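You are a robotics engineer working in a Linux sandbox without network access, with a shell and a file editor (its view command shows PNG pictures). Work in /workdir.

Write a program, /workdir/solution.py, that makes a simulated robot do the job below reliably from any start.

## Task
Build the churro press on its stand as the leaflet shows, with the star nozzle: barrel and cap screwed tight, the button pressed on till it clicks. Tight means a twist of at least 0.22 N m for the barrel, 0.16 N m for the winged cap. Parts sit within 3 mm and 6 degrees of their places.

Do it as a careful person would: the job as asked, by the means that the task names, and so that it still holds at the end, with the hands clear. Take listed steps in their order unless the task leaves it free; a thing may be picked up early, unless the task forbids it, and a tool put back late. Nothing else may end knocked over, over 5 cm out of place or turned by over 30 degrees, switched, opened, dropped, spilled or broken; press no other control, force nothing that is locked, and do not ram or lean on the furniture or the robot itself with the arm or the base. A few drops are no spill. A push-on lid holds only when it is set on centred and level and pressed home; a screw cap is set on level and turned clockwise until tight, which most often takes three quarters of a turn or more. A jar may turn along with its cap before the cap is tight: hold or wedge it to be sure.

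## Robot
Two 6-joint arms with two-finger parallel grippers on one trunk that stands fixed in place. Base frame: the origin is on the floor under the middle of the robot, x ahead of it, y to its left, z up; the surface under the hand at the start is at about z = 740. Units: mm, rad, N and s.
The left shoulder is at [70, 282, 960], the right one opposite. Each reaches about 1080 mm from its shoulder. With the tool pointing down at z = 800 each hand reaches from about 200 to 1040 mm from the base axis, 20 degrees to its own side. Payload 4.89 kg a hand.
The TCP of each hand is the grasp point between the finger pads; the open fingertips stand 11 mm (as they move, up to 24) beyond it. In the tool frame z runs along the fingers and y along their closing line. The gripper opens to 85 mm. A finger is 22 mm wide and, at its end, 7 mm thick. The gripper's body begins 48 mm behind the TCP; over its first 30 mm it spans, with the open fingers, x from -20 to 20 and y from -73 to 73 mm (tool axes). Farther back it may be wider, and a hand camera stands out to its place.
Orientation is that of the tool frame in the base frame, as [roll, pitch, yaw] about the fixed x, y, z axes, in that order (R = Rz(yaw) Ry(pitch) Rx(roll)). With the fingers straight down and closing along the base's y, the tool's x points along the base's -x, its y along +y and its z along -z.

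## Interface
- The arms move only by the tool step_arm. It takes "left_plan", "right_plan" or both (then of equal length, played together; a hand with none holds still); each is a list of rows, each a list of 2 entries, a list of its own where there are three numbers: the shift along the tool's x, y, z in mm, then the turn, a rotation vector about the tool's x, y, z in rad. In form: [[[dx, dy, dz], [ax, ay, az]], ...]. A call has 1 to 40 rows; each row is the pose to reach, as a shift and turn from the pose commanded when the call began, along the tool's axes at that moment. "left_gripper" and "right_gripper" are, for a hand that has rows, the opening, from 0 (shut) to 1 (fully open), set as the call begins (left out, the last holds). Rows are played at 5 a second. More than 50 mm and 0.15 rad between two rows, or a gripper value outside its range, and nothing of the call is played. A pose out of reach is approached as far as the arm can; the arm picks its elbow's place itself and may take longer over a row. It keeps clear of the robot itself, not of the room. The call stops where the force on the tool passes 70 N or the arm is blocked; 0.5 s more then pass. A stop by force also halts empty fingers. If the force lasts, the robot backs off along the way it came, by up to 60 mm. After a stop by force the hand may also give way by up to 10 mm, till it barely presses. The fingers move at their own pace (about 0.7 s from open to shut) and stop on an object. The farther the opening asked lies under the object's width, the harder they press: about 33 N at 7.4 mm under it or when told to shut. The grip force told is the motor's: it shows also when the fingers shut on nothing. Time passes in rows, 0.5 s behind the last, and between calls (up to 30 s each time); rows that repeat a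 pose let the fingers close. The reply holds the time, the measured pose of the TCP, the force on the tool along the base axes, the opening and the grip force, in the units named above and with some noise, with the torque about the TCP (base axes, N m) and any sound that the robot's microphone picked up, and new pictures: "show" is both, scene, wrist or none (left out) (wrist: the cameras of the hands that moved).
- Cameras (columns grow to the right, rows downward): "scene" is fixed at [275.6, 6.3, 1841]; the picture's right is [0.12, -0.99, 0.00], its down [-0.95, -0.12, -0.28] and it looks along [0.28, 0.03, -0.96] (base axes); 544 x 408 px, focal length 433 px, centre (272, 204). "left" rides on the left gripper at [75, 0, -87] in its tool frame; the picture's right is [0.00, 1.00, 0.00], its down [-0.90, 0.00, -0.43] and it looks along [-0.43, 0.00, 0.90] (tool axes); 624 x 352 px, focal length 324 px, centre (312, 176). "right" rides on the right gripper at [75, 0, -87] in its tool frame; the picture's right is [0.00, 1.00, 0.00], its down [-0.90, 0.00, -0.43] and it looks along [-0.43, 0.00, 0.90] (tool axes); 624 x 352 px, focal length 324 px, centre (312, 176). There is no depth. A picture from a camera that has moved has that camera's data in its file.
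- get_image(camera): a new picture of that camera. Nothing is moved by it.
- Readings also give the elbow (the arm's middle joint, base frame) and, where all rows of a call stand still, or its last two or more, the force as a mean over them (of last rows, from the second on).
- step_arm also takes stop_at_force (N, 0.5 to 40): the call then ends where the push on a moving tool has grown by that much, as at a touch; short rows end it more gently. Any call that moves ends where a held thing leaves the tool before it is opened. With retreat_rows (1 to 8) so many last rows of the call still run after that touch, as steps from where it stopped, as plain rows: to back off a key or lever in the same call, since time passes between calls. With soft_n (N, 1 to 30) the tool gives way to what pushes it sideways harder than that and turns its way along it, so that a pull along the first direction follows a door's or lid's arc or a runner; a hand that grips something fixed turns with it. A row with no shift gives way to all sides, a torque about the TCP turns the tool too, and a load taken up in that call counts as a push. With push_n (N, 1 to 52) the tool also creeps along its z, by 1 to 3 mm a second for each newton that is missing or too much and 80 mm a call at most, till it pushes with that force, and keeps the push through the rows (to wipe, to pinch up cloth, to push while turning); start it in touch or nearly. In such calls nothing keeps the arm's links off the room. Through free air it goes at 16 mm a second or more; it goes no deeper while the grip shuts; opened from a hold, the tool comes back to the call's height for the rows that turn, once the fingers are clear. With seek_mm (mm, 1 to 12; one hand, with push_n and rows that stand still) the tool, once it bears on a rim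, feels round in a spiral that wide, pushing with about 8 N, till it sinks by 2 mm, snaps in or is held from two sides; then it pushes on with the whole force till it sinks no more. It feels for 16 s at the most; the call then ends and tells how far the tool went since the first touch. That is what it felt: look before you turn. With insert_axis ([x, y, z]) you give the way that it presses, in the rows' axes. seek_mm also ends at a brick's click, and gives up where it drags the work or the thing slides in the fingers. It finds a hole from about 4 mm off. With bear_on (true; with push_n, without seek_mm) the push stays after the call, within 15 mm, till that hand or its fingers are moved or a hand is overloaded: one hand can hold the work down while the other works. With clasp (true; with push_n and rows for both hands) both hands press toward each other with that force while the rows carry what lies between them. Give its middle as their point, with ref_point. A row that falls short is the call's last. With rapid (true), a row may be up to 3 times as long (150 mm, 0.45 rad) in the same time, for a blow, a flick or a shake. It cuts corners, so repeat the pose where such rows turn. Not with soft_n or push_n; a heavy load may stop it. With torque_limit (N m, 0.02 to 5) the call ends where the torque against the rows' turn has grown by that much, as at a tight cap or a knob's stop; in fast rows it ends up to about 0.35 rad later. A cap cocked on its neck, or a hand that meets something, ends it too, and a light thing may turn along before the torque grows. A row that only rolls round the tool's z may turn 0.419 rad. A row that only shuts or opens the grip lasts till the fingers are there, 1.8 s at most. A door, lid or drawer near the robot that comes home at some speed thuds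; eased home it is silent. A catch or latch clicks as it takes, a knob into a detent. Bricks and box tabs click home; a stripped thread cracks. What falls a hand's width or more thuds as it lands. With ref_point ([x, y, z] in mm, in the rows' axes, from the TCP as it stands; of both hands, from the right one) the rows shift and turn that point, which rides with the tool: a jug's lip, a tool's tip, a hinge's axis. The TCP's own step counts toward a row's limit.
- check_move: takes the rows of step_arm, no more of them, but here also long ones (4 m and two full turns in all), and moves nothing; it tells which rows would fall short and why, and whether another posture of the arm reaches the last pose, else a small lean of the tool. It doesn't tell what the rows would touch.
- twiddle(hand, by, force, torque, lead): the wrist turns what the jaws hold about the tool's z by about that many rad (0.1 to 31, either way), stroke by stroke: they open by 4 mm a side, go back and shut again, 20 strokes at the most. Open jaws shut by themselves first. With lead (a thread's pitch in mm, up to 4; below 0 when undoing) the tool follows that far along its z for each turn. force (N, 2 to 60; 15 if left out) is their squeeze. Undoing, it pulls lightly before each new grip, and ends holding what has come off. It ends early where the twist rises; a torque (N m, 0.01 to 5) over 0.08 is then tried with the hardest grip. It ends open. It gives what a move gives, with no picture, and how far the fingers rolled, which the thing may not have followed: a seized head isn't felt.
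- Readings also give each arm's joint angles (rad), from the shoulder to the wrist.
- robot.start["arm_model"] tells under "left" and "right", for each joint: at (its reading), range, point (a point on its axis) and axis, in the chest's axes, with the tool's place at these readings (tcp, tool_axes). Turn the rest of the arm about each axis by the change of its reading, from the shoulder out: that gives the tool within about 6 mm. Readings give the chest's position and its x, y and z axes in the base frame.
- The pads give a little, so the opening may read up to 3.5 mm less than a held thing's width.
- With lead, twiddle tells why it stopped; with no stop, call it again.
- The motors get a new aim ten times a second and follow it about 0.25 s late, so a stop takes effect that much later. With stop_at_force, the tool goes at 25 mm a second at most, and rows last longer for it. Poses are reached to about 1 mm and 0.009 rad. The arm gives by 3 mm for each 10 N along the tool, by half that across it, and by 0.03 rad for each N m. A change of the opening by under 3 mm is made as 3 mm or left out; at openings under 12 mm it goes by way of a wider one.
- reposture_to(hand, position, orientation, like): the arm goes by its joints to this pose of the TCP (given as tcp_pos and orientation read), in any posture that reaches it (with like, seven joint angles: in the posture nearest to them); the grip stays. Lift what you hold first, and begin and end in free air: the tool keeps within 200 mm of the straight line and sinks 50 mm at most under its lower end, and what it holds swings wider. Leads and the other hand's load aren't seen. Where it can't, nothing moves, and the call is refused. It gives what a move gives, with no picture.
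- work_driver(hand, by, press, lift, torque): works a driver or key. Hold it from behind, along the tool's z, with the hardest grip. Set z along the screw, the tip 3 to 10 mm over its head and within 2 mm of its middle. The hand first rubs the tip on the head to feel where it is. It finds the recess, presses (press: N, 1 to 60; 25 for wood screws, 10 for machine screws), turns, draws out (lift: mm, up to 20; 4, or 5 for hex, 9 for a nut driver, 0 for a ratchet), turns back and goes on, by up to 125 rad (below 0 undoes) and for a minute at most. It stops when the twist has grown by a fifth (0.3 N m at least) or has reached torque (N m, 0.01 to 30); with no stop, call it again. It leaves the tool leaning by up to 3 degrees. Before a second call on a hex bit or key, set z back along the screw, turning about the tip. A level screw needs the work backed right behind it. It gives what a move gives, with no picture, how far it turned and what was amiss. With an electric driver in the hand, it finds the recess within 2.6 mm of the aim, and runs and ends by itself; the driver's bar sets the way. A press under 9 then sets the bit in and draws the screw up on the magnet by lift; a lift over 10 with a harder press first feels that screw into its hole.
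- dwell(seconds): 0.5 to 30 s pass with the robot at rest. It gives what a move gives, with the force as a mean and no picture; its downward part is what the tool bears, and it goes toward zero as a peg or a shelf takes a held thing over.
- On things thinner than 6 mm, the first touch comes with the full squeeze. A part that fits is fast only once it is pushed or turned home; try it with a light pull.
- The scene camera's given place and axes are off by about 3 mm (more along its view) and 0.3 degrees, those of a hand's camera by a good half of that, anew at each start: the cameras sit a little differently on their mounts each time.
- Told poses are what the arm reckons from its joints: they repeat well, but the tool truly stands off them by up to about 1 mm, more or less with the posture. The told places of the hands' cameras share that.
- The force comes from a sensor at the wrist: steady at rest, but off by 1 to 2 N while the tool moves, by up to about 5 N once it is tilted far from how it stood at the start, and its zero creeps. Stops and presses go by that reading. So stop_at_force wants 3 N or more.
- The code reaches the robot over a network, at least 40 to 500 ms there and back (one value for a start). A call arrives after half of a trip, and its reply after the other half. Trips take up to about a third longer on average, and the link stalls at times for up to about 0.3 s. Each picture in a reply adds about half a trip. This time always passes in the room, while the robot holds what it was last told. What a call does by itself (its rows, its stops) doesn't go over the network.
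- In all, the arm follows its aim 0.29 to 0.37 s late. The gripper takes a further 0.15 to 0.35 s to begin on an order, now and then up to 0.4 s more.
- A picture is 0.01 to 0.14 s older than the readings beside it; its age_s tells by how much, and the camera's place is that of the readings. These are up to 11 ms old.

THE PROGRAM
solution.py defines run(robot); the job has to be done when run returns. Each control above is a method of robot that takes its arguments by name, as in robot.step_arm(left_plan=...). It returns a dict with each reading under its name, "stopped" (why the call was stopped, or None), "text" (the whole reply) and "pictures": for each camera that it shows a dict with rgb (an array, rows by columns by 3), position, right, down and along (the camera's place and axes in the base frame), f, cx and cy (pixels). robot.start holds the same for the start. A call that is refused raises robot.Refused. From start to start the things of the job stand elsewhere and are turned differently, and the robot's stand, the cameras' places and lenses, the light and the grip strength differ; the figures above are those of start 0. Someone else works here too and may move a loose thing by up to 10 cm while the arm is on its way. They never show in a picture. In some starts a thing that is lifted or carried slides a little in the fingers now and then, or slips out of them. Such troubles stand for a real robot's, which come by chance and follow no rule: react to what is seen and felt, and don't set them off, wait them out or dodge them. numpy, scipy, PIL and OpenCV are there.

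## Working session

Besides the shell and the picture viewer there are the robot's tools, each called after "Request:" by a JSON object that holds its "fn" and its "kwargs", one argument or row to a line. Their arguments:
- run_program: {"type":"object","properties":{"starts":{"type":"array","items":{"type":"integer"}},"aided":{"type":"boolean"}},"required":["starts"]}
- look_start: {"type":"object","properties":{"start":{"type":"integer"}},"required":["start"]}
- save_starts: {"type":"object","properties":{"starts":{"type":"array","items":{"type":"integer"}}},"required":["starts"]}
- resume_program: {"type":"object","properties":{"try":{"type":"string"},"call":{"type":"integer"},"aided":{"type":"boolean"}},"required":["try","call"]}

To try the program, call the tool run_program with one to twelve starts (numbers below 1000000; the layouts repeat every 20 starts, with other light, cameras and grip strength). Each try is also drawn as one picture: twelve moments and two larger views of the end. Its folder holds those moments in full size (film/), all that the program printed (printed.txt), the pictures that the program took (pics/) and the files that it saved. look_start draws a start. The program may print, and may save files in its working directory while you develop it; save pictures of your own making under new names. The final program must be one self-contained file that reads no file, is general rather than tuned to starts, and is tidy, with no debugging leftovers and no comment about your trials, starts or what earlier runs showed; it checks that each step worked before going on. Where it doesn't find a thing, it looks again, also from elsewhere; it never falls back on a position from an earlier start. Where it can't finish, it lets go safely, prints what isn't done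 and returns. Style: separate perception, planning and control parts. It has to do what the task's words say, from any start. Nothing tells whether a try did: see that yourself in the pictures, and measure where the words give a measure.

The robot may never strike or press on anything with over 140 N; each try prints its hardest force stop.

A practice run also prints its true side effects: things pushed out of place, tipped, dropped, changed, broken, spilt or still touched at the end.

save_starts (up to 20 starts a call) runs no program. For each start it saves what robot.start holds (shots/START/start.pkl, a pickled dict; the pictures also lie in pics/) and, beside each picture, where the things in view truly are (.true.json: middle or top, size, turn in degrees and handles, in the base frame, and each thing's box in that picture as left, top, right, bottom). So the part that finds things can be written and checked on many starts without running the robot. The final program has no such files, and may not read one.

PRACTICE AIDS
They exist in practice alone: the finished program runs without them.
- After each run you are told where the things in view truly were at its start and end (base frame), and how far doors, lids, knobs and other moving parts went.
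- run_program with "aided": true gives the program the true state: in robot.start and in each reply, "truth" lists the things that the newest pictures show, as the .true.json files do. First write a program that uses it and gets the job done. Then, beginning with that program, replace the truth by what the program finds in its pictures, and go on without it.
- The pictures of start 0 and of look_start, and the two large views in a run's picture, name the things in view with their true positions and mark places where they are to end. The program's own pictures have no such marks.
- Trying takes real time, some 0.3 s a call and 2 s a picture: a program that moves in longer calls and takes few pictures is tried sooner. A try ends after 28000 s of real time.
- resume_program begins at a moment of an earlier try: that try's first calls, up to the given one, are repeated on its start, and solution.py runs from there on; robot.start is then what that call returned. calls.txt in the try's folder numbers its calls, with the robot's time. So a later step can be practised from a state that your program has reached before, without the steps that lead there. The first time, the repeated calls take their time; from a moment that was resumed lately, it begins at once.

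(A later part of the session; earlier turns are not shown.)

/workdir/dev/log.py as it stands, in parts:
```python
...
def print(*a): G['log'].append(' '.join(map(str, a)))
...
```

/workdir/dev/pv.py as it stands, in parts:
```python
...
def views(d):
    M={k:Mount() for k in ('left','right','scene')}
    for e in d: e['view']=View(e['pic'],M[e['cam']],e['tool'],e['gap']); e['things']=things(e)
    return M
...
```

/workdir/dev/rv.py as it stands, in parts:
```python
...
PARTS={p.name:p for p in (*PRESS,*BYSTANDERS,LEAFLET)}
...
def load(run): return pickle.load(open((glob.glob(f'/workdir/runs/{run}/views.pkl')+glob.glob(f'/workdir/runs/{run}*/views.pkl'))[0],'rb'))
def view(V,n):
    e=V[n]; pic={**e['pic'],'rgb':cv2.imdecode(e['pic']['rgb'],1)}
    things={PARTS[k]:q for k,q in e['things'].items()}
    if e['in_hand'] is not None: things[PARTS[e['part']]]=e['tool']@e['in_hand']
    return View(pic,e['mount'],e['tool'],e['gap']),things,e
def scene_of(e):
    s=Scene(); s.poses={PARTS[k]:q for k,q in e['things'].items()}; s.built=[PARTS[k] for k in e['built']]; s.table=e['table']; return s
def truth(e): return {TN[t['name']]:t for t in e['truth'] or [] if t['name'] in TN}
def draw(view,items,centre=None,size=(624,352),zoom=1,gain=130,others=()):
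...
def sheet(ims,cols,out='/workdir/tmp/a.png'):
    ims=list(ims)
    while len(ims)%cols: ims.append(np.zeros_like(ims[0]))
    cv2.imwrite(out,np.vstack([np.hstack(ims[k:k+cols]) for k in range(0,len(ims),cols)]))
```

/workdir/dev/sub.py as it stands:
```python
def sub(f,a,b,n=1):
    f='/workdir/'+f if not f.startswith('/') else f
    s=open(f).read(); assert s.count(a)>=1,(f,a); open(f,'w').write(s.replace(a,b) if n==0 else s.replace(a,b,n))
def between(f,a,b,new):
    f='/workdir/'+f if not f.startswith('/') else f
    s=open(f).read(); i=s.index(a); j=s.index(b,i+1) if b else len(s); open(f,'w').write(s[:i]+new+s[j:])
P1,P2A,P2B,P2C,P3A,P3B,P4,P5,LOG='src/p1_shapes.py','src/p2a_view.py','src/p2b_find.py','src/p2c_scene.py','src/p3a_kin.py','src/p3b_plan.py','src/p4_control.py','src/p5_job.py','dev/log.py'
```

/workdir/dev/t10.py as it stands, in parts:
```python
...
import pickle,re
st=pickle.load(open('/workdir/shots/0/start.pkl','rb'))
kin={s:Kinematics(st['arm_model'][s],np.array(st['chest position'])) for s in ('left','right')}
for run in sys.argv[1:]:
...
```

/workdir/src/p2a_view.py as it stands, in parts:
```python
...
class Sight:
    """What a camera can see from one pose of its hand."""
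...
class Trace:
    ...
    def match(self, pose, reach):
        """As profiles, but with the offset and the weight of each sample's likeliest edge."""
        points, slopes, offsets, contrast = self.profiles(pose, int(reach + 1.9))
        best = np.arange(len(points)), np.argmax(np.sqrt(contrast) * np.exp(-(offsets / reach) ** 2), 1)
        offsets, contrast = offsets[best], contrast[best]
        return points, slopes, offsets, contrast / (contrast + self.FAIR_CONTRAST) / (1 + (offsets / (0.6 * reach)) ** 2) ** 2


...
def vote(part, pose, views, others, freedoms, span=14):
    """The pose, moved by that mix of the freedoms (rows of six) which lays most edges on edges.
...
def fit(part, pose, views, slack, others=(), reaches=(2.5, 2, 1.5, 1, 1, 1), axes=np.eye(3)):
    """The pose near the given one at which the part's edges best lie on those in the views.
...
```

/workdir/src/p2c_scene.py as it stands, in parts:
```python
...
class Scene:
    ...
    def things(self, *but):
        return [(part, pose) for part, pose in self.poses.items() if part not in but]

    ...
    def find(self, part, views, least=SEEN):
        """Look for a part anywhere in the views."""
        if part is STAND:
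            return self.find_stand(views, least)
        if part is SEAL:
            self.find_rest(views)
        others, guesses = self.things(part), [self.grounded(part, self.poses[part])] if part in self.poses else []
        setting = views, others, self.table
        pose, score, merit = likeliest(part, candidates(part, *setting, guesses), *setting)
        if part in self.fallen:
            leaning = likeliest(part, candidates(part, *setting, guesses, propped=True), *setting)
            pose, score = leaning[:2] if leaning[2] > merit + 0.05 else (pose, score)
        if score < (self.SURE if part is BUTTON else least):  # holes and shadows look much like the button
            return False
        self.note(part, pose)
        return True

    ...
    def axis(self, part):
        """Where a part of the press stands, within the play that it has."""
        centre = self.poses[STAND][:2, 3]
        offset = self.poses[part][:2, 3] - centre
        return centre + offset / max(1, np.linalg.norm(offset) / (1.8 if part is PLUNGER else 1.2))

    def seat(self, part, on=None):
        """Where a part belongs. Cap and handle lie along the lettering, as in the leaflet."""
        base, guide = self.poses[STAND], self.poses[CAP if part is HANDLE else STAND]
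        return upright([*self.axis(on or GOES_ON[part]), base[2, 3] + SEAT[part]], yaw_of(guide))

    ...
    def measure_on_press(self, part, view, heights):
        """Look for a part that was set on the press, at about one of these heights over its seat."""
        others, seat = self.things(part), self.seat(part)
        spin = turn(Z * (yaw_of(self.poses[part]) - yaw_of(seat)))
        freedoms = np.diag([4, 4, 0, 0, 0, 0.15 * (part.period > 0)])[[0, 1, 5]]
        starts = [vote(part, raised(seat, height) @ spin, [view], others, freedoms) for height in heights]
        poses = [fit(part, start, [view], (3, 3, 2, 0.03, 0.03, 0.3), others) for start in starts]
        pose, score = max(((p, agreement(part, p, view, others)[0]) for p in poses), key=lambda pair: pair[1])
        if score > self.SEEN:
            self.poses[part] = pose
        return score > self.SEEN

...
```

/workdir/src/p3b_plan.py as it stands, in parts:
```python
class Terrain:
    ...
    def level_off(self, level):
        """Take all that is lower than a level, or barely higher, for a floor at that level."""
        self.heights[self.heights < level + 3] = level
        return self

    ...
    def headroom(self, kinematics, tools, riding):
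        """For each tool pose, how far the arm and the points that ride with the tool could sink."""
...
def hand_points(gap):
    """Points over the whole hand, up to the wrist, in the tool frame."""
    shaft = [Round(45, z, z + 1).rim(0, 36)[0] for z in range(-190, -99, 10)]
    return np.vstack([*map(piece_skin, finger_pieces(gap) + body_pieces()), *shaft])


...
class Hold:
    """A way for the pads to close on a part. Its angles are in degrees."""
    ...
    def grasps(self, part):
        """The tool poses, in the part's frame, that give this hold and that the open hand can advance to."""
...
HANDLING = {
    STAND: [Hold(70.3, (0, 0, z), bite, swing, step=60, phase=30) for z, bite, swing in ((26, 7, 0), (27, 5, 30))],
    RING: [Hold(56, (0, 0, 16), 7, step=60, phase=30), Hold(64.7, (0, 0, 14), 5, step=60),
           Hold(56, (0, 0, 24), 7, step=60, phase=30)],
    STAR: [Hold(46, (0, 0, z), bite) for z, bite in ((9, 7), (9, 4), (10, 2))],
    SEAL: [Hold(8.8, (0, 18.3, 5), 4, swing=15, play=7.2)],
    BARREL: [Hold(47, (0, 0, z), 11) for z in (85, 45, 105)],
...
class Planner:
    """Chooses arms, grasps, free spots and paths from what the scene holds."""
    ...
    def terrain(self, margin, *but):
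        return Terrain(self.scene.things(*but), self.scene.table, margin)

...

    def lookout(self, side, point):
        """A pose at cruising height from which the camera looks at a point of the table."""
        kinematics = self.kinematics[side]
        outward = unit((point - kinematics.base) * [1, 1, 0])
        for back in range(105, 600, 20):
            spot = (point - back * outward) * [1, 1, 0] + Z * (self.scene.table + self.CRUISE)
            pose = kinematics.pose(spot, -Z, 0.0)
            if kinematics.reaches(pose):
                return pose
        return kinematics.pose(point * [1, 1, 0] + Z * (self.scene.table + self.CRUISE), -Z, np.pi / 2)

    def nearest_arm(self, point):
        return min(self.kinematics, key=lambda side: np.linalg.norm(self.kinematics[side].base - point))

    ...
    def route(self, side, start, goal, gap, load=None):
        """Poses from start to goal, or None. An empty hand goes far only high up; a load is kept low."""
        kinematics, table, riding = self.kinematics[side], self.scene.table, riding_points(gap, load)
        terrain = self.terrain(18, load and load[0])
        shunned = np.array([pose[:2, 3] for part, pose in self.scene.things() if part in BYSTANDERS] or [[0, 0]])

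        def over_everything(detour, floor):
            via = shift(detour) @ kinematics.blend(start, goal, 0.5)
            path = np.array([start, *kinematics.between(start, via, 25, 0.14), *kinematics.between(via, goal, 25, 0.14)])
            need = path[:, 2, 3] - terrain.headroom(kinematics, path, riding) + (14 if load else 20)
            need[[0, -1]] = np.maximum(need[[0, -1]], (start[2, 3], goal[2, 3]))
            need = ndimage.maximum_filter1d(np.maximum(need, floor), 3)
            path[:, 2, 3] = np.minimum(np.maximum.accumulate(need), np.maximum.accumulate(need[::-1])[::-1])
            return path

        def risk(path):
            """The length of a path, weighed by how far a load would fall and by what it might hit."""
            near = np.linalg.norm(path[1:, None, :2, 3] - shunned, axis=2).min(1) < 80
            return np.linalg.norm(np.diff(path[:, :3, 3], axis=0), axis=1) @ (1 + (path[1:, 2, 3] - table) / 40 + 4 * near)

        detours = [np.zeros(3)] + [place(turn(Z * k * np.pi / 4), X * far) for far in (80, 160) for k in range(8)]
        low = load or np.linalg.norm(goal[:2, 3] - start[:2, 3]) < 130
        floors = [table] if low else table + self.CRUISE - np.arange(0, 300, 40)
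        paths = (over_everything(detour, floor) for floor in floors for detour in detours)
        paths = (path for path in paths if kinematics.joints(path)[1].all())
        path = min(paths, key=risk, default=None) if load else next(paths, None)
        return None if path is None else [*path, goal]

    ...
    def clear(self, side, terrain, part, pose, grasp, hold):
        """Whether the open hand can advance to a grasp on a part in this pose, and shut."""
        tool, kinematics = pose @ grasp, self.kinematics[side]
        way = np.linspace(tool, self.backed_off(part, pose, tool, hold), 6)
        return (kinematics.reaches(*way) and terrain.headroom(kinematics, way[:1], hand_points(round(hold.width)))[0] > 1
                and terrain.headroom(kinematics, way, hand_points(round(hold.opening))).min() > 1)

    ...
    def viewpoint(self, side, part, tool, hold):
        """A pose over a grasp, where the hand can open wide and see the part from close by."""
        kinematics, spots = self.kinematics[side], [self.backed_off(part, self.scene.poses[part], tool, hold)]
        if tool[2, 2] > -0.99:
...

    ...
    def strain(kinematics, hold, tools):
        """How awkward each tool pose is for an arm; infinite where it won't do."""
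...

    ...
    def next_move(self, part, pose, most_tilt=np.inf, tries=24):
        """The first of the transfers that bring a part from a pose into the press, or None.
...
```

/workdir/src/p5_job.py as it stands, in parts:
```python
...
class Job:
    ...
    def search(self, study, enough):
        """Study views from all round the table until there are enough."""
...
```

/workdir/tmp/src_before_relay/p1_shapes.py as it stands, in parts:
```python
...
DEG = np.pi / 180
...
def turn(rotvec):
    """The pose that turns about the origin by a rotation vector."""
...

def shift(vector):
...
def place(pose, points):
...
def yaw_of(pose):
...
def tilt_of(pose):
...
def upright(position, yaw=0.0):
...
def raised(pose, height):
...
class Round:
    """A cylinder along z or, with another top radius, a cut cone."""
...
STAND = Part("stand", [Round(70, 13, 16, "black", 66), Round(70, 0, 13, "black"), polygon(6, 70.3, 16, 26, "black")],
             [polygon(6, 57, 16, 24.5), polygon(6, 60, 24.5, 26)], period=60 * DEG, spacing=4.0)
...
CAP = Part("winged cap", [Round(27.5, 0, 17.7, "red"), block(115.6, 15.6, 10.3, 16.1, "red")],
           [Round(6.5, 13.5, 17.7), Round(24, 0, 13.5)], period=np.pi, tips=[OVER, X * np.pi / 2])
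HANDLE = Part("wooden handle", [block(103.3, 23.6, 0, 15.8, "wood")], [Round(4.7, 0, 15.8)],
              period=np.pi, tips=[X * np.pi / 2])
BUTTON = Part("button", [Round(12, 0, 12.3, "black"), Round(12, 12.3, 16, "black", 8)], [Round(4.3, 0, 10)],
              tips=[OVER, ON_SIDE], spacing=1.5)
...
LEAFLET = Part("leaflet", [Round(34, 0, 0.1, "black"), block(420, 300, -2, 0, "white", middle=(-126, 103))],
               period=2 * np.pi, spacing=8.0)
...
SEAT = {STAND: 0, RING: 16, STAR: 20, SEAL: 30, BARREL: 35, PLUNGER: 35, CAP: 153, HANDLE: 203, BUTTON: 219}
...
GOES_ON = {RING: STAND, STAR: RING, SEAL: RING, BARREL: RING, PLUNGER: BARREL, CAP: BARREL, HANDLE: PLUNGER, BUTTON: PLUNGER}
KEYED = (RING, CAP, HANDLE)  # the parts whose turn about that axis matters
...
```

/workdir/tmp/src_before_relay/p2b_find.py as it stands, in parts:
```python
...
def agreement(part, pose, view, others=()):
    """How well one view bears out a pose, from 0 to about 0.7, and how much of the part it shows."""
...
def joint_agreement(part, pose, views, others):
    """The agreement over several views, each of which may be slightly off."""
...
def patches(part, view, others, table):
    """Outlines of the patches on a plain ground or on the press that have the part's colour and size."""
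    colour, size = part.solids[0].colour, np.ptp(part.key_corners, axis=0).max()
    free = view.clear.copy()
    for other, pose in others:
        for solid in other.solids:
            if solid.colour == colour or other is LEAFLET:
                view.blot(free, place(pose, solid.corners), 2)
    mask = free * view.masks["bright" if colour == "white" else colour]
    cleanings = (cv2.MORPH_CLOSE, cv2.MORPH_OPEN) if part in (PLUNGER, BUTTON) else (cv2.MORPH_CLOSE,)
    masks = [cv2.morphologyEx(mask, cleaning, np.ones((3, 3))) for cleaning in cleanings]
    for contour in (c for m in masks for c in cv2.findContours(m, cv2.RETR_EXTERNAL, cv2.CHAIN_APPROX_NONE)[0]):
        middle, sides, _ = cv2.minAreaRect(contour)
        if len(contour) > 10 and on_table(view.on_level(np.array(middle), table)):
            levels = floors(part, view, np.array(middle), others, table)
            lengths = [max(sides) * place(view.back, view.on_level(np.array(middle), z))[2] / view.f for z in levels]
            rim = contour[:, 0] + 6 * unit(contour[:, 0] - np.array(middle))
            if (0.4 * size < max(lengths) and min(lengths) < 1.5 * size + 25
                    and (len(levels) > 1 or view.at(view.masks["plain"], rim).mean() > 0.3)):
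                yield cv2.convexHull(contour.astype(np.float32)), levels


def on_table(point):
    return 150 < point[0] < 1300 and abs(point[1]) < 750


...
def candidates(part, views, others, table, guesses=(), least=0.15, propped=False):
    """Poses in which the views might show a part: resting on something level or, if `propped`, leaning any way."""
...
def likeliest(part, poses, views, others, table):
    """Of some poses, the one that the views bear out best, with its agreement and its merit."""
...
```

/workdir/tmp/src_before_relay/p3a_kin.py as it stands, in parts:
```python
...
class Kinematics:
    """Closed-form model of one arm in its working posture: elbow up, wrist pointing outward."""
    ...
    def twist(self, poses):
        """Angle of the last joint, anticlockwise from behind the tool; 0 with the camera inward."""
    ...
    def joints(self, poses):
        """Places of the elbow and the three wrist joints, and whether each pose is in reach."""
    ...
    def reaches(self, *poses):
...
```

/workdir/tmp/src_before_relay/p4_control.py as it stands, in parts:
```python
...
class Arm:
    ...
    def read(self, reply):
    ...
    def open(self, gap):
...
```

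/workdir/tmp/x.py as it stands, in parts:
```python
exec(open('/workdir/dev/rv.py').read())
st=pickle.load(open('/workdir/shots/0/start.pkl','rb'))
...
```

```bash
cd /workdir && sed -n '/381 p73/,$p' runs/042_start66/log.txt | cut -c1-170 | head -14; python3 - <<'EOF'
exec(open('/workdir/dev/rv.py').read())
ims=[]
V=load('042_start60')
for n in range(70,83):
    t=truth(V[n]); 
    if BUTTON in t: print(n,t[BUTTON]['centre'],t[BUTTON]['tilt'])
v,T,e=view(V,82); s=scene_of(e); s.fallen.add(BUTTON); s.find(BUTTON,[v]); print(s.poses[BUTTON][:3,3]); ims.append(draw(v,[(BUTTON,s.poses[BUTTON])]))
v,T,e=view(V,79); ims.append(draw(v,[]))
V=load('042_start66')
for n in (74,75,76,77):
    v,T,e=view(V,n); s=scene_of(e); ok=s.find(BUTTON,[v]); ims.append(cv2.resize(draw(v,[(BUTTON,s.poses[BUTTON])],centre=s.poses[BUTTON][:3,3],size=(156,88),zoom=4),(624,352))); print(n,ok,s.poses[BUTTON][:3,2:].T)
sheet(ims,2)
EOF
```

```text
[381 p73 t848]  plan ('left', False, 'lean45/45', 'tilt90>0', array([653.6, 267.4, 744. ])) 0.5s
[384 p74 t856]  find button False 0.04  0.1s
[386 p75 t860]  find button False 0.07  0.1s
[388 p76 t864]  find button False 0.07  0.1s
[390 p77 t869]  find button False 0.00  0.4s
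[394 p78 t879]  find button True 0.42 err[ 4.7  5.9 -4. ] tilt0/90 0.1s
[394 p78 t879]  plan ('left', True, 'lean0/0', 'tilt0>0', array([724.8, 102.1, 966.7])) 0.1s
[398 p79 t891]  find button False 0.02  0.1s
[400 p80 t896]  find button False 0.03  0.1s
[402 p81 t901]  find button False 0.04  0.1s
[404 p82 t905]  find button False 0.02  0.1s
[406 p83 t910]  find button False 0.00  0.2s
[410 p84 t920]  find button True 0.41 err[ 4.   5.9 -4. ] tilt0/90 0.1s
[410 p84 t920]  plan ('left', True, 'lean0/0', 'tilt0>0', array([724.8, 102.1, 966.7])) 0.2s
70 [652.0, 62.0, 762.0] 0
71 [1118.0, 217.0, 749.0] 119
72 [1118.0, 217.0, 749.0] 119
73 [1118.0, 217.0, 749.0] 119
74 [1118.0, 217.0, 749.0] 119
75 [1118.0, 217.0, 749.0] 119
76 [1118.0, 217.0, 749.0] 119
77 [1118.0, 217.0, 749.0] 119
78 [1118.0, 217.0, 749.0] 119
79 [1118.0, 217.0, 749.0] 119
80 [1118.0, 217.0, 749.0] 119
81 [1118.0, 217.0, 749.0] 119
82 [1118.0, 217.0, 749.0] 119
[179.36 528.57 748.13]
74 False [[  0.5    0.86   0.  ]
 [649.58 260.5  751.61]]
75 False [[  0.5    0.86   0.  ]
 [649.58 260.5  751.61]]
76 False [[  0.5    0.86   0.  ]
 [649.58 260.5  751.61]]
77 False [[  0.5    0.86   0.  ]
 [649.58 260.5  751.61]]
```

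View /workdir/tmp/a.png

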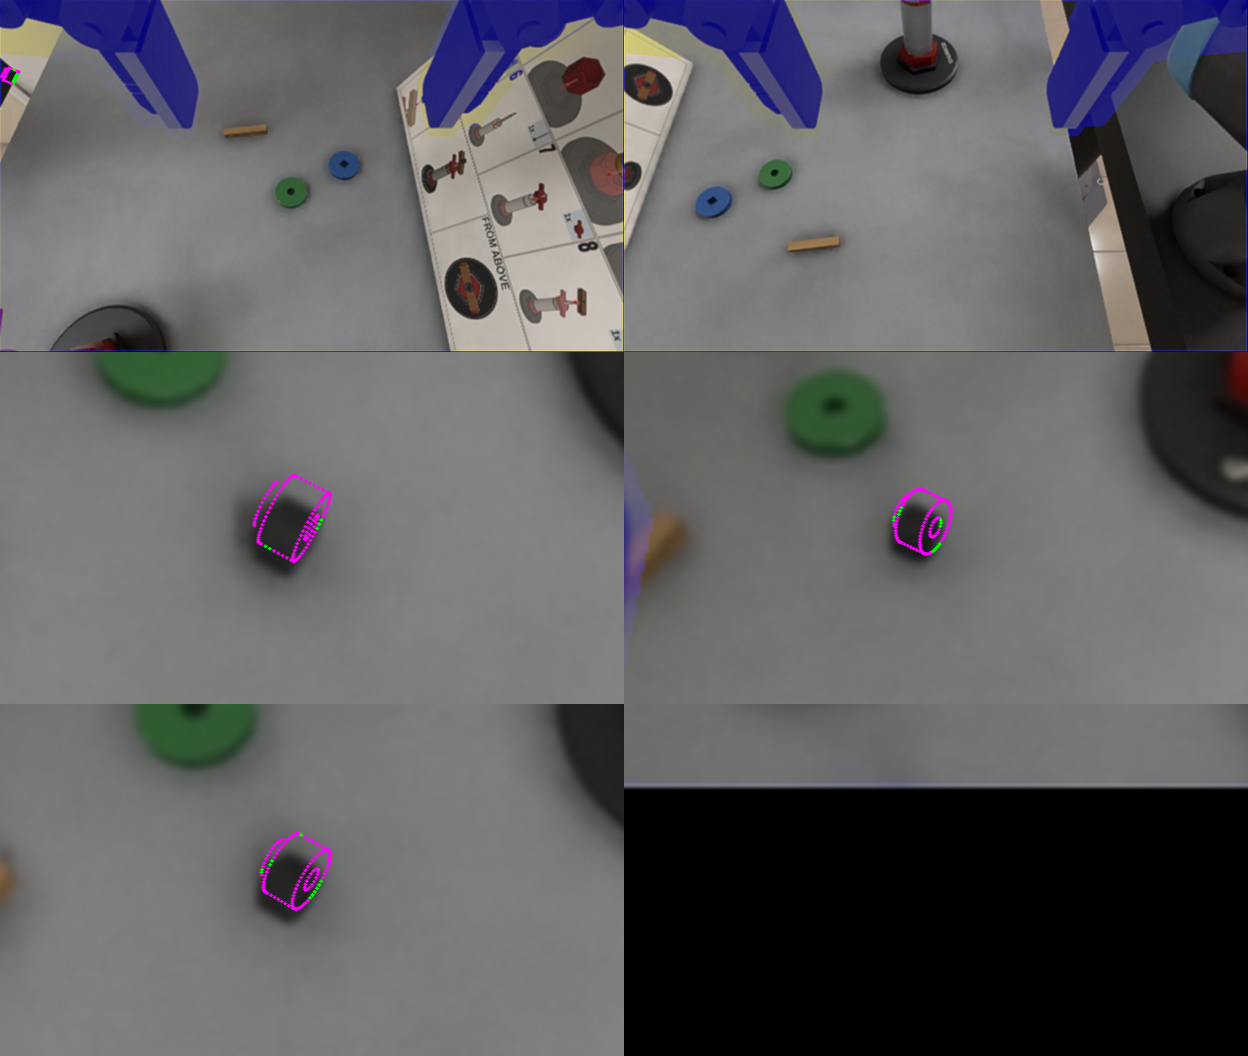

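```bash
cd /workdir && cat > tmp/x.py <<'EOF'
exec(open('/workdir/dev/rv.py').read())
ims=[]
V=load('042_start66')
for n in (69,74,75,76,78,79):
    v,T,e=view(V,n); s=scene_of(e); o=s.things(BUTTON); tr=truth(e)[BUTTON]
    P=list(patches(BUTTON,v,o,740)); c=candidates(BUTTON,[v],o,740,[s.poses[BUTTON]],least=0.05)
    r=sorted([(round(joint_agreement(BUTTON,p,[v],o),2),round(np.degrees(tilt_of(p))),(place(p,BUTTON.middle)-tr['centre']).round().tolist()) for p in c],reverse=True)
    print(n,tr['centre'],tr['tilt'],tr['yaw'],len(P),r[:4])
    p=likeliest(BUTTON,c,[v],o,740)[0]
    a=draw(v,[(BUTTON,p)],centre=np.array(tr['centre']),size=80,zoom=4,gain=220); b=draw(v,[],centre=np.array(tr['centre']),size=80,zoom=4,gain=300); ims+=[a,b]
sheet(ims,4)
EOF
python3 tmp/x.py
```

```text
69 [653.0, 218.0, 748.0] 180 -171.0 2 [(np.float64(0.3), 180, [0.0, -0.0, -0.0]), (np.float64(0.25), 0, [-0.0, -1.0, 0.0]), (np.float64(0.11), 90, [-2.0, 3.0, 4.0])]
74 [646.0, 270.0, 752.0] 90 150.0 4 [(np.float64(0.17), 90, [0.0, -1.0, -0.0]), (np.float64(0.14), 180, [0.0, 2.0, -4.0]), (np.float64(0.14), 0, [2.0, 1.0, -4.0])]
75 [646.0, 270.0, 752.0] 90 150.0 4 [(np.float64(0.25), 90, [1.0, -2.0, -0.0]), (np.float64(0.24), 90, [0.0, 0.0, -0.0]), (np.float64(0.21), 0, [4.0, -1.0, -4.0]), (np.float64(0.16), 180, [0.0, -2.0, -4.0])]
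76 [646.0, 270.0, 752.0] 90 150.0 4 [(np.float64(0.21), 90, [2.0, -0.0, -0.0]), (np.float64(0.2), 90, [0.0, -2.0, -0.0]), (np.float64(0.2), 0, [3.0, -0.0, -4.0]), (np.float64(0.15), 180, [-1.0, -2.0, -4.0])]
78 [646.0, 270.0, 752.0] 90 150.0 4 [(np.float64(0.36), 90, [0.0, 2.0, -0.0]), (np.float64(0.35), 0, [5.0, 6.0, -4.0]), (np.float64(0.34), 180, [1.0, 1.0, -4.0]), (np.float64(0.34), 90, [-2.0, -1.0, 0.0])]
79 [646.0, 270.0, 752.0] 90 150.0 10 [(np.float64(0.17), 90, [-0.0, -0.0, -0.0]), (np.float64(0.1), 0, [2.0, 3.0, -4.0]), (np.float64(0.08), 180, [1.0, 3.0, -4.0])]
```

View /workdir/tmp/a.png

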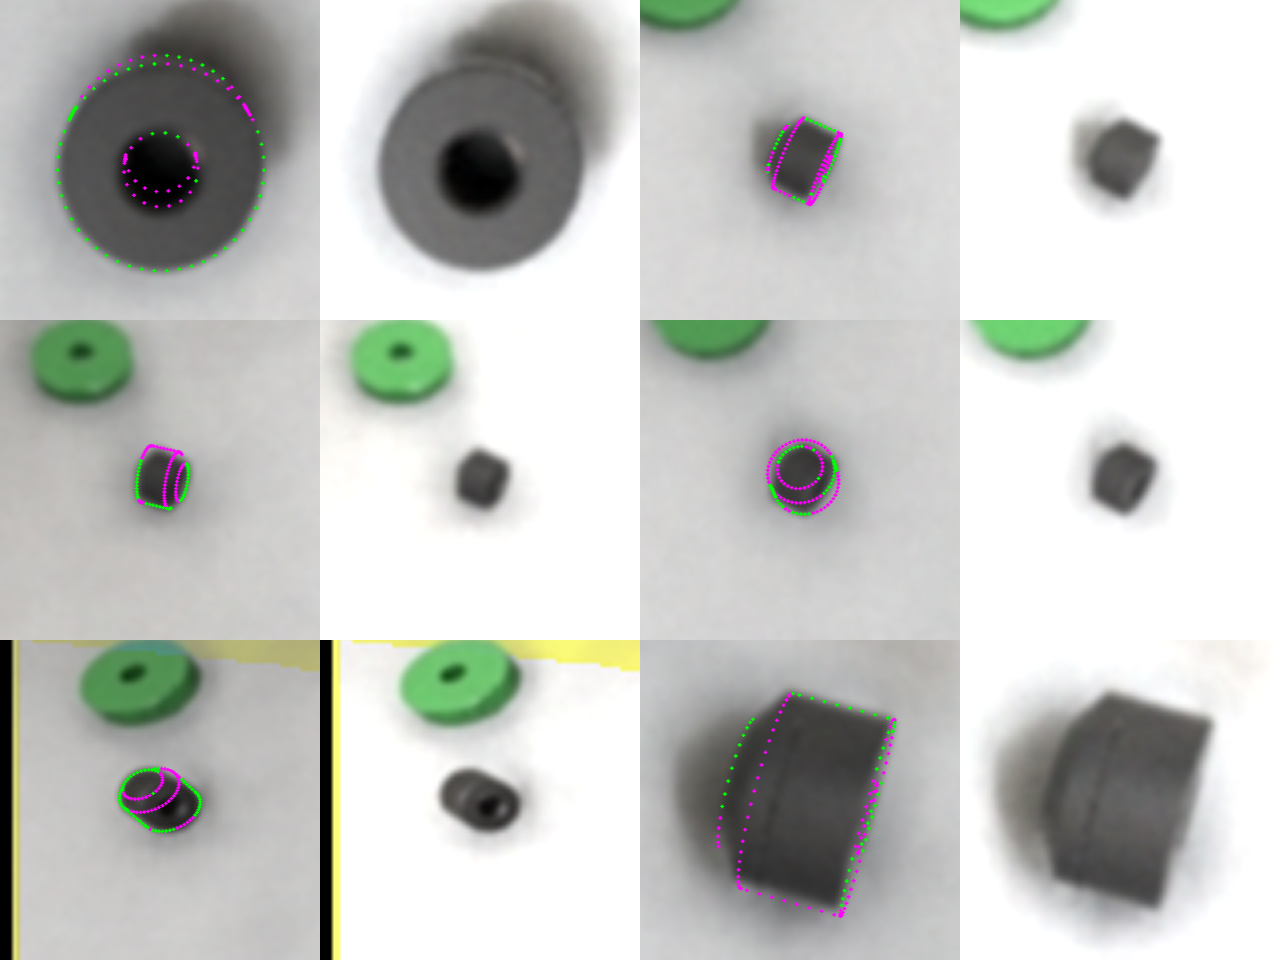

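```bash
cd /workdir && cat > tmp/x.py <<'EOF'
exec(open('/workdir/dev/rv.py').read())
ims=[]
V=load('042_start66')
print(truth(V[79])[BUTTON])
def show(v,p,size):
    c=place(p,BUTTON.middle)
    ims.extend([draw(v,[(BUTTON,p)],centre=c,size=size,zoom=400/size,gain=300),draw(v,[],centre=c,size=size,zoom=400/size,gain=380)])
for n in (72,73):
    v,T,e=view(V,n); p=fit(BUTTON,T[BUTTON],[v],(3,3,3,.1,.1,.1)); print(agreement(BUTTON,p,v), p[:3,3]-T[BUTTON][:3,3]); show(v,p,100)
v,T,e=view(V,79); s=scene_of(e); o=s.things(BUTTON); p=likeliest(BUTTON,candidates(BUTTON,[v],o,740,least=0.05),[v],o,740)[0]
p=fit(BUTTON,p,[v],(3,3,5,.1,.1,.1),reaches=(4,3,3,2,2,1,1)); print(agreement(BUTTON,p,v),place(p,BUTTON.middle),p[:3,2]); show(v,p,80)
sheet(ims,2); im=cv2.imread('/workdir/tmp/a.png'); cv2.imwrite('/workdir/tmp/a.png',np.hstack([np.vstack([im[k*400:(k+1)*400,:400],im[k*400:(k+1)*400,400:]]) for k in range(3)]))
EOF
python3 tmp/x.py
```

```text
{'name': 'black button', 'centre': [646.0, 270.0, 752.0], 'size': [24.0, 24.0, 16.0], 'yaw': 150.0, 'tilt': 90, 'foot_top_z': [735.0, 769.0]}
(np.float64(0.5595946450742759), np.float64(0.8441558441558441)) [ 0.11 -0.42 -2.63]
(np.float64(0.3574401045617214), np.float64(0.8333333333333334)) [ 0.22  0.49 -0.07]
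(np.float64(0.2599595958146849), np.float64(1.0)) [647.52 269.05 749.22] [0.49 0.87 0.03]
```

View /workdir/tmp/a.png

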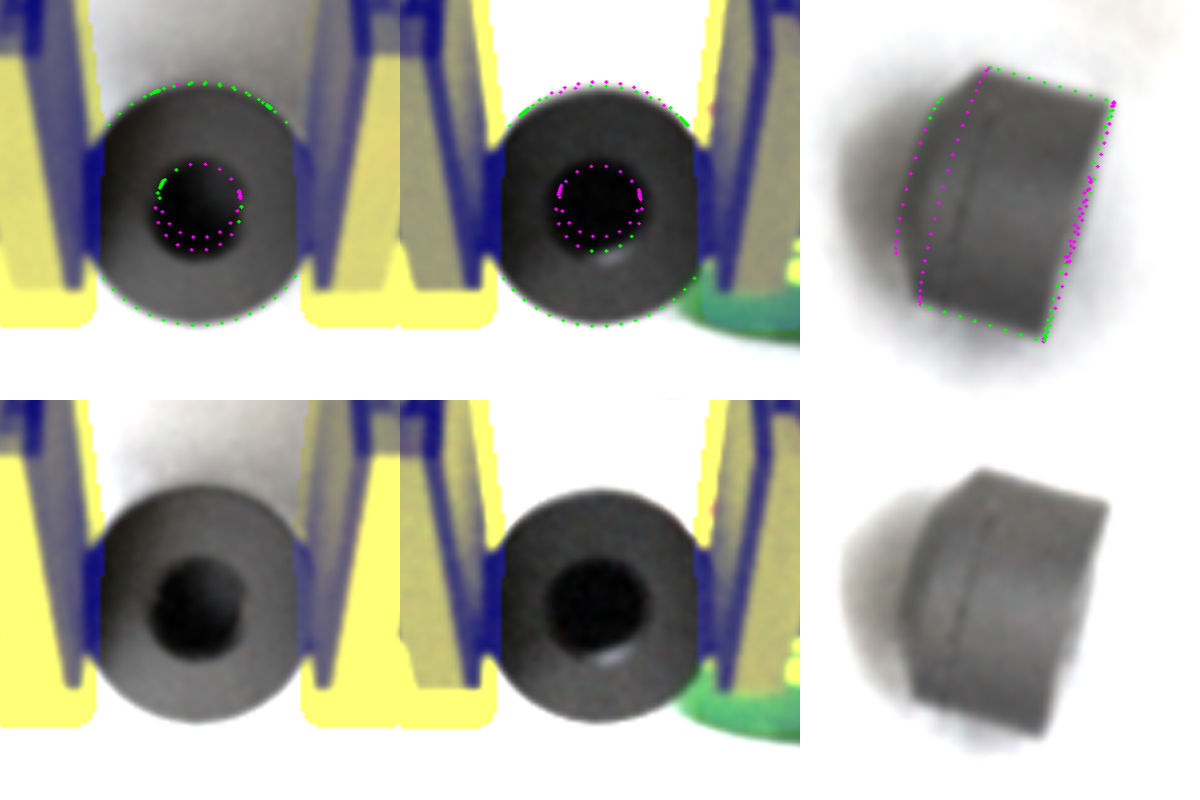

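```bash
cd /workdir && python3 - <<'EOF'
import re,glob,pickle,numpy as np
rows=[]
for d in sorted(glob.glob('/workdir/runs/0[234]*')):
    try: L=open(d+'/log.txt').read().split('\n')
    except: continue
    for i,l in enumerate(L):
        m=re.match(r'(.*): it slipped',l)
        if not m: continue
        part=m[1]; sh=[k for k in range(i) if ' shut ' in L[k]][-1]
        tt=lambda k:int(re.search(r't(\d+)\]',L[k])[1])
        prev=max(k for k in range(i) if L[k].startswith('['))
        row=re.search(r'row (\d+)',' '.join(L[sh:i])); V=pickle.load(open(d+'/views.pkl','rb'))
        n=int(re.search(r'p(\d+)',L[prev])[1]); n0=int(re.search(r'p(\d+)',L[sh])[1])
        def c(n):
            for k in range(n,n+3):
                for t in (V.get(k) or {}).get('truth') or []:
                    if t['name'].endswith(part.split()[-1]) and ('star' in t['name'] or part!='star nozzle') : return np.array(t['centre']),t['tilt']
            return np.full(3,np.nan),0
        a,b=c(n0),c(n+1); st=V[n]['things']['stand'][:2,3]
        print(d[-11:],part[-7:],'dt',tt(prev)-tt(sh),'row',row and row[1],'from',np.linalg.norm(a[0][:2]-st).round(),'to',np.linalg.norm(b[0][:2]-st).round(),'moved',np.linalg.norm((a[0]-b[0])[:2]).round(),'tilt',b[1],'thud' if 'thud' in ' '.join(L[sh:i+2]) else '')
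EOF
```

```text
/021_start0  nozzle dt 9 row 4 from 385.0 to 94.0 moved 298.0 tilt 180 
/024_start0 seal dt 5 row 10 from 359.0 to 191.0 moved 168.0 tilt 0 
/026_start3  nozzle dt 10 row 5 from 198.0 to 26.0 moved 217.0 tilt 0 
/027_start1  handle dt 4 row 6 from 529.0 to 488.0 moved 41.0 tilt 0 
/027_start1  handle dt 5 row 9 from 488.0 to 391.0 moved 98.0 tilt 0 
/027_start2 button dt 5 row 8 from 392.0 to 334.0 moved 69.0 tilt 0 
/027_start3 seal dt 5 row 11 from 333.0 to 174.0 moved 162.0 tilt 0 
028_start11 stand dt 6 row 8 from 0.0 to 127.0 moved 126.0 tilt 0 
028_start11 seal dt 8 row 18 from 353.0 to 60.0 moved 325.0 tilt 180 
028_start11 barrel dt 7 row 14 from 222.0 to 216.0 moved 51.0 tilt 90 
/028_start9  nozzle dt 8 row 16 from 566.0 to 302.0 moved 264.0 tilt 0 
032_start14 stand dt 4 row 4 from 0.0 to 22.0 moved 22.0 tilt 0 
032_start14 barrel dt 5 row 6 from 433.0 to 428.0 moved 34.0 tilt 90 
/032_start7 le ring dt 5 row 9 from 360.0 to 255.0 moved 106.0 tilt 0 
033_start18 button dt 5 row 8 from 147.0 to 176.0 moved 81.0 tilt 0 thud
034_start44 button dt 5 row 9 from 340.0 to 231.0 moved 114.0 tilt 0 
034_start45 barrel dt 4 row 9 from 181.0 to 91.0 moved 91.0 tilt 90 
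034_start46 button dt 4 row 8 from 184.0 to 119.0 moved 81.0 tilt 0 
039_start51 stand dt 5 row 3 from 1.0 to 1.0 moved 0.0 tilt 0 
039_start51 stand dt 4 row 3 from 1.0 to 1.0 moved 0.0 tilt 0 
039_start52  handle dt 5 row 7 from 173.0 to 163.0 moved 50.0 tilt 0 
039_start52  handle dt 5 row 8 from 163.0 to 132.0 moved 37.0 tilt 0 
040_start55  handle dt 7 row 9 from 405.0 to 323.0 moved 82.0 tilt 0 
040_start59 seal dt 4 row 7 from 264.0 to 183.0 moved 81.0 tilt 0 
040_start59 barrel dt 4 row 7 from 182.0 to 186.0 moved 9.0 tilt 90 
040_start59  handle dt 4 row 6 from 386.0 to 345.0 moved 42.0 tilt 0 
042_start61 le ring dt 5 row 7 from 268.0 to 224.0 moved 49.0 tilt 0 
042_start71 barrel dt 6 row 13 from 228.0 to 209.0 moved 47.0 tilt 90 
```

```bash
cd /workdir && cat > dev/pl.py <<'EOF'
exec(open('/workdir/dev/rv.py').read())
st=pickle.load(open('/workdir/shots/0/start.pkl','rb'))
kin={s:Kinematics(st['arm_model'][s],np.array(st['chest position'])) for s in ('left','right')}
def setup(run,n=None,fallen=True):
    V=load(run); n=n or max(V); v,T,e=view(V,n); s=scene_of(e); part=PARTS[e['part']]
    if fallen: s.fallen.add(part)
    ok=s.find(part,[v]); pic={**e['pic'],'rgb':np.zeros((352,624,3))}
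    sight=lambda tool,gap:Sight(pic,e['mount'],tool,gap)
    t=truth(e).get(part)
    if ok: print(run,n,part.name,place(s.poses[part],part.middle),'tilt %.0f'%np.degrees(tilt_of(s.poses[part])),t and (t['centre'],t['tilt']))
    return s,Planner(s,kin,{k:sight for k in kin}),part,v,e
EOF
cat > tmp/x.py <<'EOF'
exec(open('/workdir/dev/pl.py').read())
s,pl,part,v,e=setup('042_start62'); plan=pl.next_move(part,s.poses[part]); K=kin[plan.side]
vp=pl.viewpoint(plan.side,part,s.poses[part]@plan.grasp,plan.hold)
print(e['tool'][:3,3],np.degrees(K.twist(e['tool'])),vp[:3,3],np.degrees(K.twist(vp)),K.reaches(e['tool']),K.reaches(vp), pl.route(plan.side,e['tool'],vp,85) is None)
lo=pl.lookout('left',s.poses[part][:3,3]); print('lookout',lo[:3,3],np.degrees(K.twist(lo)),K.reaches(lo), pl.route(plan.side,e['tool'],lo,85) is None)
s,pl,part,v,e=setup('042_start64'); p=s.poses[part]; print(p[:3,2], place(s.poses[LEAFLET],LEAFLET.corners[-8:]).round())
for side,K in kin.items():
  for h in HANDLING[part]:
    g=h.grasps(part); c=pl.strain(K,h,p@g); here=pl.terrain(3,part)
    print(side,h.spot,np.isfinite(c).sum(),sum(pl.clear(side,here,part,p,x,h) for x in g[np.isfinite(c)]))
s,pl,part,v,e=setup('042_start65'); p=s.poses[part]
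here=pl.terrain(3,part).level_off(place(p,part.corners)[:,2].min()-0.5)
for side,K in kin.items():
  for h in HANDLING[part]:
    g=h.grasps(part); c=pl.strain(K,h,p@g)
    print(side,np.isfinite(c).sum(),np.sort([here.headroom(K,(p@x)[None],hand_points(round(h.opening)))[0] for x in g[np.isfinite(c)]])[-6:])
sheet([draw(v,s.things(LEAFLET),centre=p[:3,3],size=120,zoom=4)],1)
EOF
python3 tmp/x.py
```

```text
042_start62 52 wooden handle [371.44 338.31 747.81] tilt 0 ([372.0, 338.0, 748.0], 180)
[ 429.2   83.  1029.9] 68.11409122487792 [371.44 338.35 800.65] -57.75404802443442 True True False
lookout [-194.45  486.57 1030.  ] -0.0 True True
042_start64 71 barrel [1100.26   -1.02  764.23] tilt 89 ([1100.0, 2.0, 763.0], 90)
[0.09 1.   0.01] [[1016.  217. 1000.]
 [ 957.  633. 1001.]
 [ 808.  613.  742.]
 [ 867.  197.  740.]
 [1014.  217. 1001.]
 [ 955.  633. 1002.]
 [ 806.  613.  743.]
 [ 865.  197.  741.]]
left (0, 0, 85) 0 0
left (0, 0, 45) 0 0
left (0, 0, 105) 0 0
right (0, 0, 85) 0 0
right (0, 0, 45) 0 0
right (0, 0, 105) 0 0
042_start65 56 seal [642.28  27.26 759.39] tilt 22 ([642.0, 28.0, 762.0], 21)
left 36 [-1.81 -1.41 -1.17 -1.16  0.62  1.13]
right 37 [-1.17 -1.16  0.22  0.62  0.78  1.13]
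```

View /workdir/tmp/a.png

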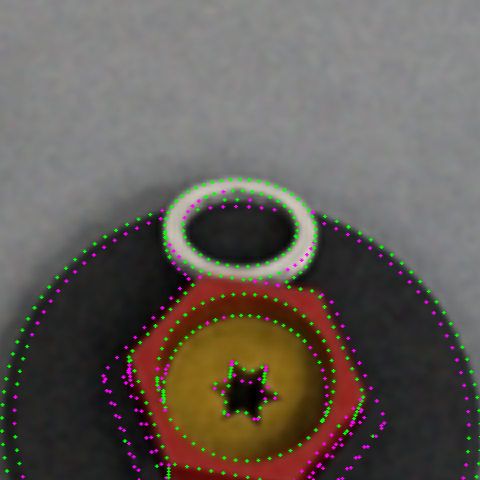

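```bash
cd /workdir && cat > tmp/e.py <<'EOF'
exec(open('dev/sub.py').read())
between(P3B,'    def lookout(self, side, point):','    def nearest_arm(','''    def lookout(self, side, point):
        """A pose at cruising height from which the camera looks at a point of the table."""
        kinematics = self.kinematics[side]
        outward = np.arctan2(*(point - kinematics.base)[1::-1])
        poses = np.array([upright([*point[:2], self.scene.table + self.CRUISE], outward + aside * DEG)
                          @ shift(-X * back) @ turn(Y * np.pi) for back in range(105, 900, 20) for aside in (0, 90, -90)])
        return poses[np.argmax(kinematics.joints(poses)[1] & (poses[:, 0, 3] > 200))]

''')
sub(P3B,"terrain = self.terrain(18, load and load[0])","terrain = self.terrain(35, load and load[0])")
sub(P3B,"SEAL: [Hold(8.8, (0, 18.3, 5), 4, swing=15, play=7.2)],","SEAL: [Hold(8.8, (0, 18.3, 5), bite, swing, play=7.2, roll=30) for bite, swing in ((4, 15), (2.5, 45))],")
sub(P2C,'''        base, guide = self.poses[STAND], self.poses[CAP if part is HANDLE else STAND]
        return upright([*self.axis(on or GOES_ON[part]), base[2, 3] + SEAT[part]], yaw_of(guide))''','''        base = self.poses[STAND]
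        return upright([*self.axis(on or GOES_ON[part]), base[2, 3] + SEAT[part]], yaw_of(base))''')
sub(P2C,'''        spin = turn(Z * (yaw_of(self.poses[part]) - yaw_of(seat)))
''','''        spins = yaw_of(self.poses[part]) - yaw_of(seat) + np.array([0, 0.3, -0.3, 0.6] if part in KEYED else [0])
''')
sub(P2C,'''        starts = [vote(part, raised(seat, height) @ spin, [view], others, freedoms) for height in heights]''',
'''        starts = [vote(part, raised(seat, height) @ turn(Z * spin), [view], others, freedoms)
                  for height, spin in product(heights, spins)]''')
sub(P2C,"        if score < (self.SURE if part is BUTTON else least):  # holes and shadows look much like the button\n","        if score < least:\n")
sub(P2B,"            if solid.colour == colour or other is LEAFLET:","            if colour in (solid.colour, \"black\") or other is LEAFLET:  # any hollow looks black")
sub(P2B,"return 150 < point[0] < 1300","return 230 < point[0] < 1300")
sub(P1,'[Round(12, 0, 12.3, "black"), Round(12, 12.3, 16, "black", 8)], [Round(4.3, 0, 10)]','[Round(11.8, 0, 12.3, "black"), Round(11.8, 12.3, 16, "black", 8)], [Round(5, 0, 10)]')
EOF
python3 tmp/e.py; cat > dev/t20.py <<'EOF'
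# button finds: true scores by stance, and false finds
exec(open('/workdir/dev/rv.py').read())
import collections
if len(sys.argv)>1: exec(open(sys.argv[1]).read())
R=collections.defaultdict(list)
for run,ns in [('042_start66',list(range(59,72))+list(range(74,112))),('042_start61',range(72,92)),('042_start70',range(64,102)),('042_start60',range(67,83)),('042_start63',range(88,120))]:
    V=load(run)
    for n in ns:
        if n not in V or V[n]['in_hand'] is not None or V[n]['part']!='button': continue
        v,T,e=view(V,n); s=scene_of(e); o=s.things(BUTTON); tr=truth(e).get(BUTTON)
        c=candidates(BUTTON,[v],o,740,least=0.05); p,sc,_=likeliest(BUTTON,c,[v],o,740)
        if p is None: continue
        if tr and np.linalg.norm(place(p,BUTTON.middle)-tr['centre'])<12:
            near=np.linalg.norm(v.eye-tr['centre'])<220
            R[('near' if near else 'far',round(tr['tilt'],-1))].append('%.2f%s'%(sc,'' if abs(np.degrees(tilt_of(p))-tr['tilt'])<20 else 'x'))
        elif sc>0.08: R['false'].append('%.2f(%s:%d)'%(sc,run[-2:],n))
for k in R: print(k,' '.join(R[k][:22]))
EOF
python3 dev/t20.py
```

```text
('far', 0) 0.42 0.50 0.50 0.53 0.53 0.54
('near', 0) 0.44 0.36 0.37 0.37 0.40 0.38
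('far', 180) 0.43x 0.40x 0.41x 0.40x 0.48 0.51 0.50 0.46
('near', 180) 0.37 0.33 0.30 0.38
('far', 90) 0.20 0.26 0.22x 0.36x 0.20 0.24x 0.19x 0.34x 0.23 0.24x 0.21x 0.34x 0.18x 0.25 0.21x 0.35x 0.15x 0.27 0.19x 0.35x 0.14x 0.24x
false 0.15(66:77) 0.14(66:89) 0.08(66:95) 0.16(66:101) 0.10(66:106) 0.14(60:73) 0.10(63:100) 0.10(63:108) 0.10(63:114)
('near', 90) 0.17 0.16 0.11 0.32 0.11x 0.43
```

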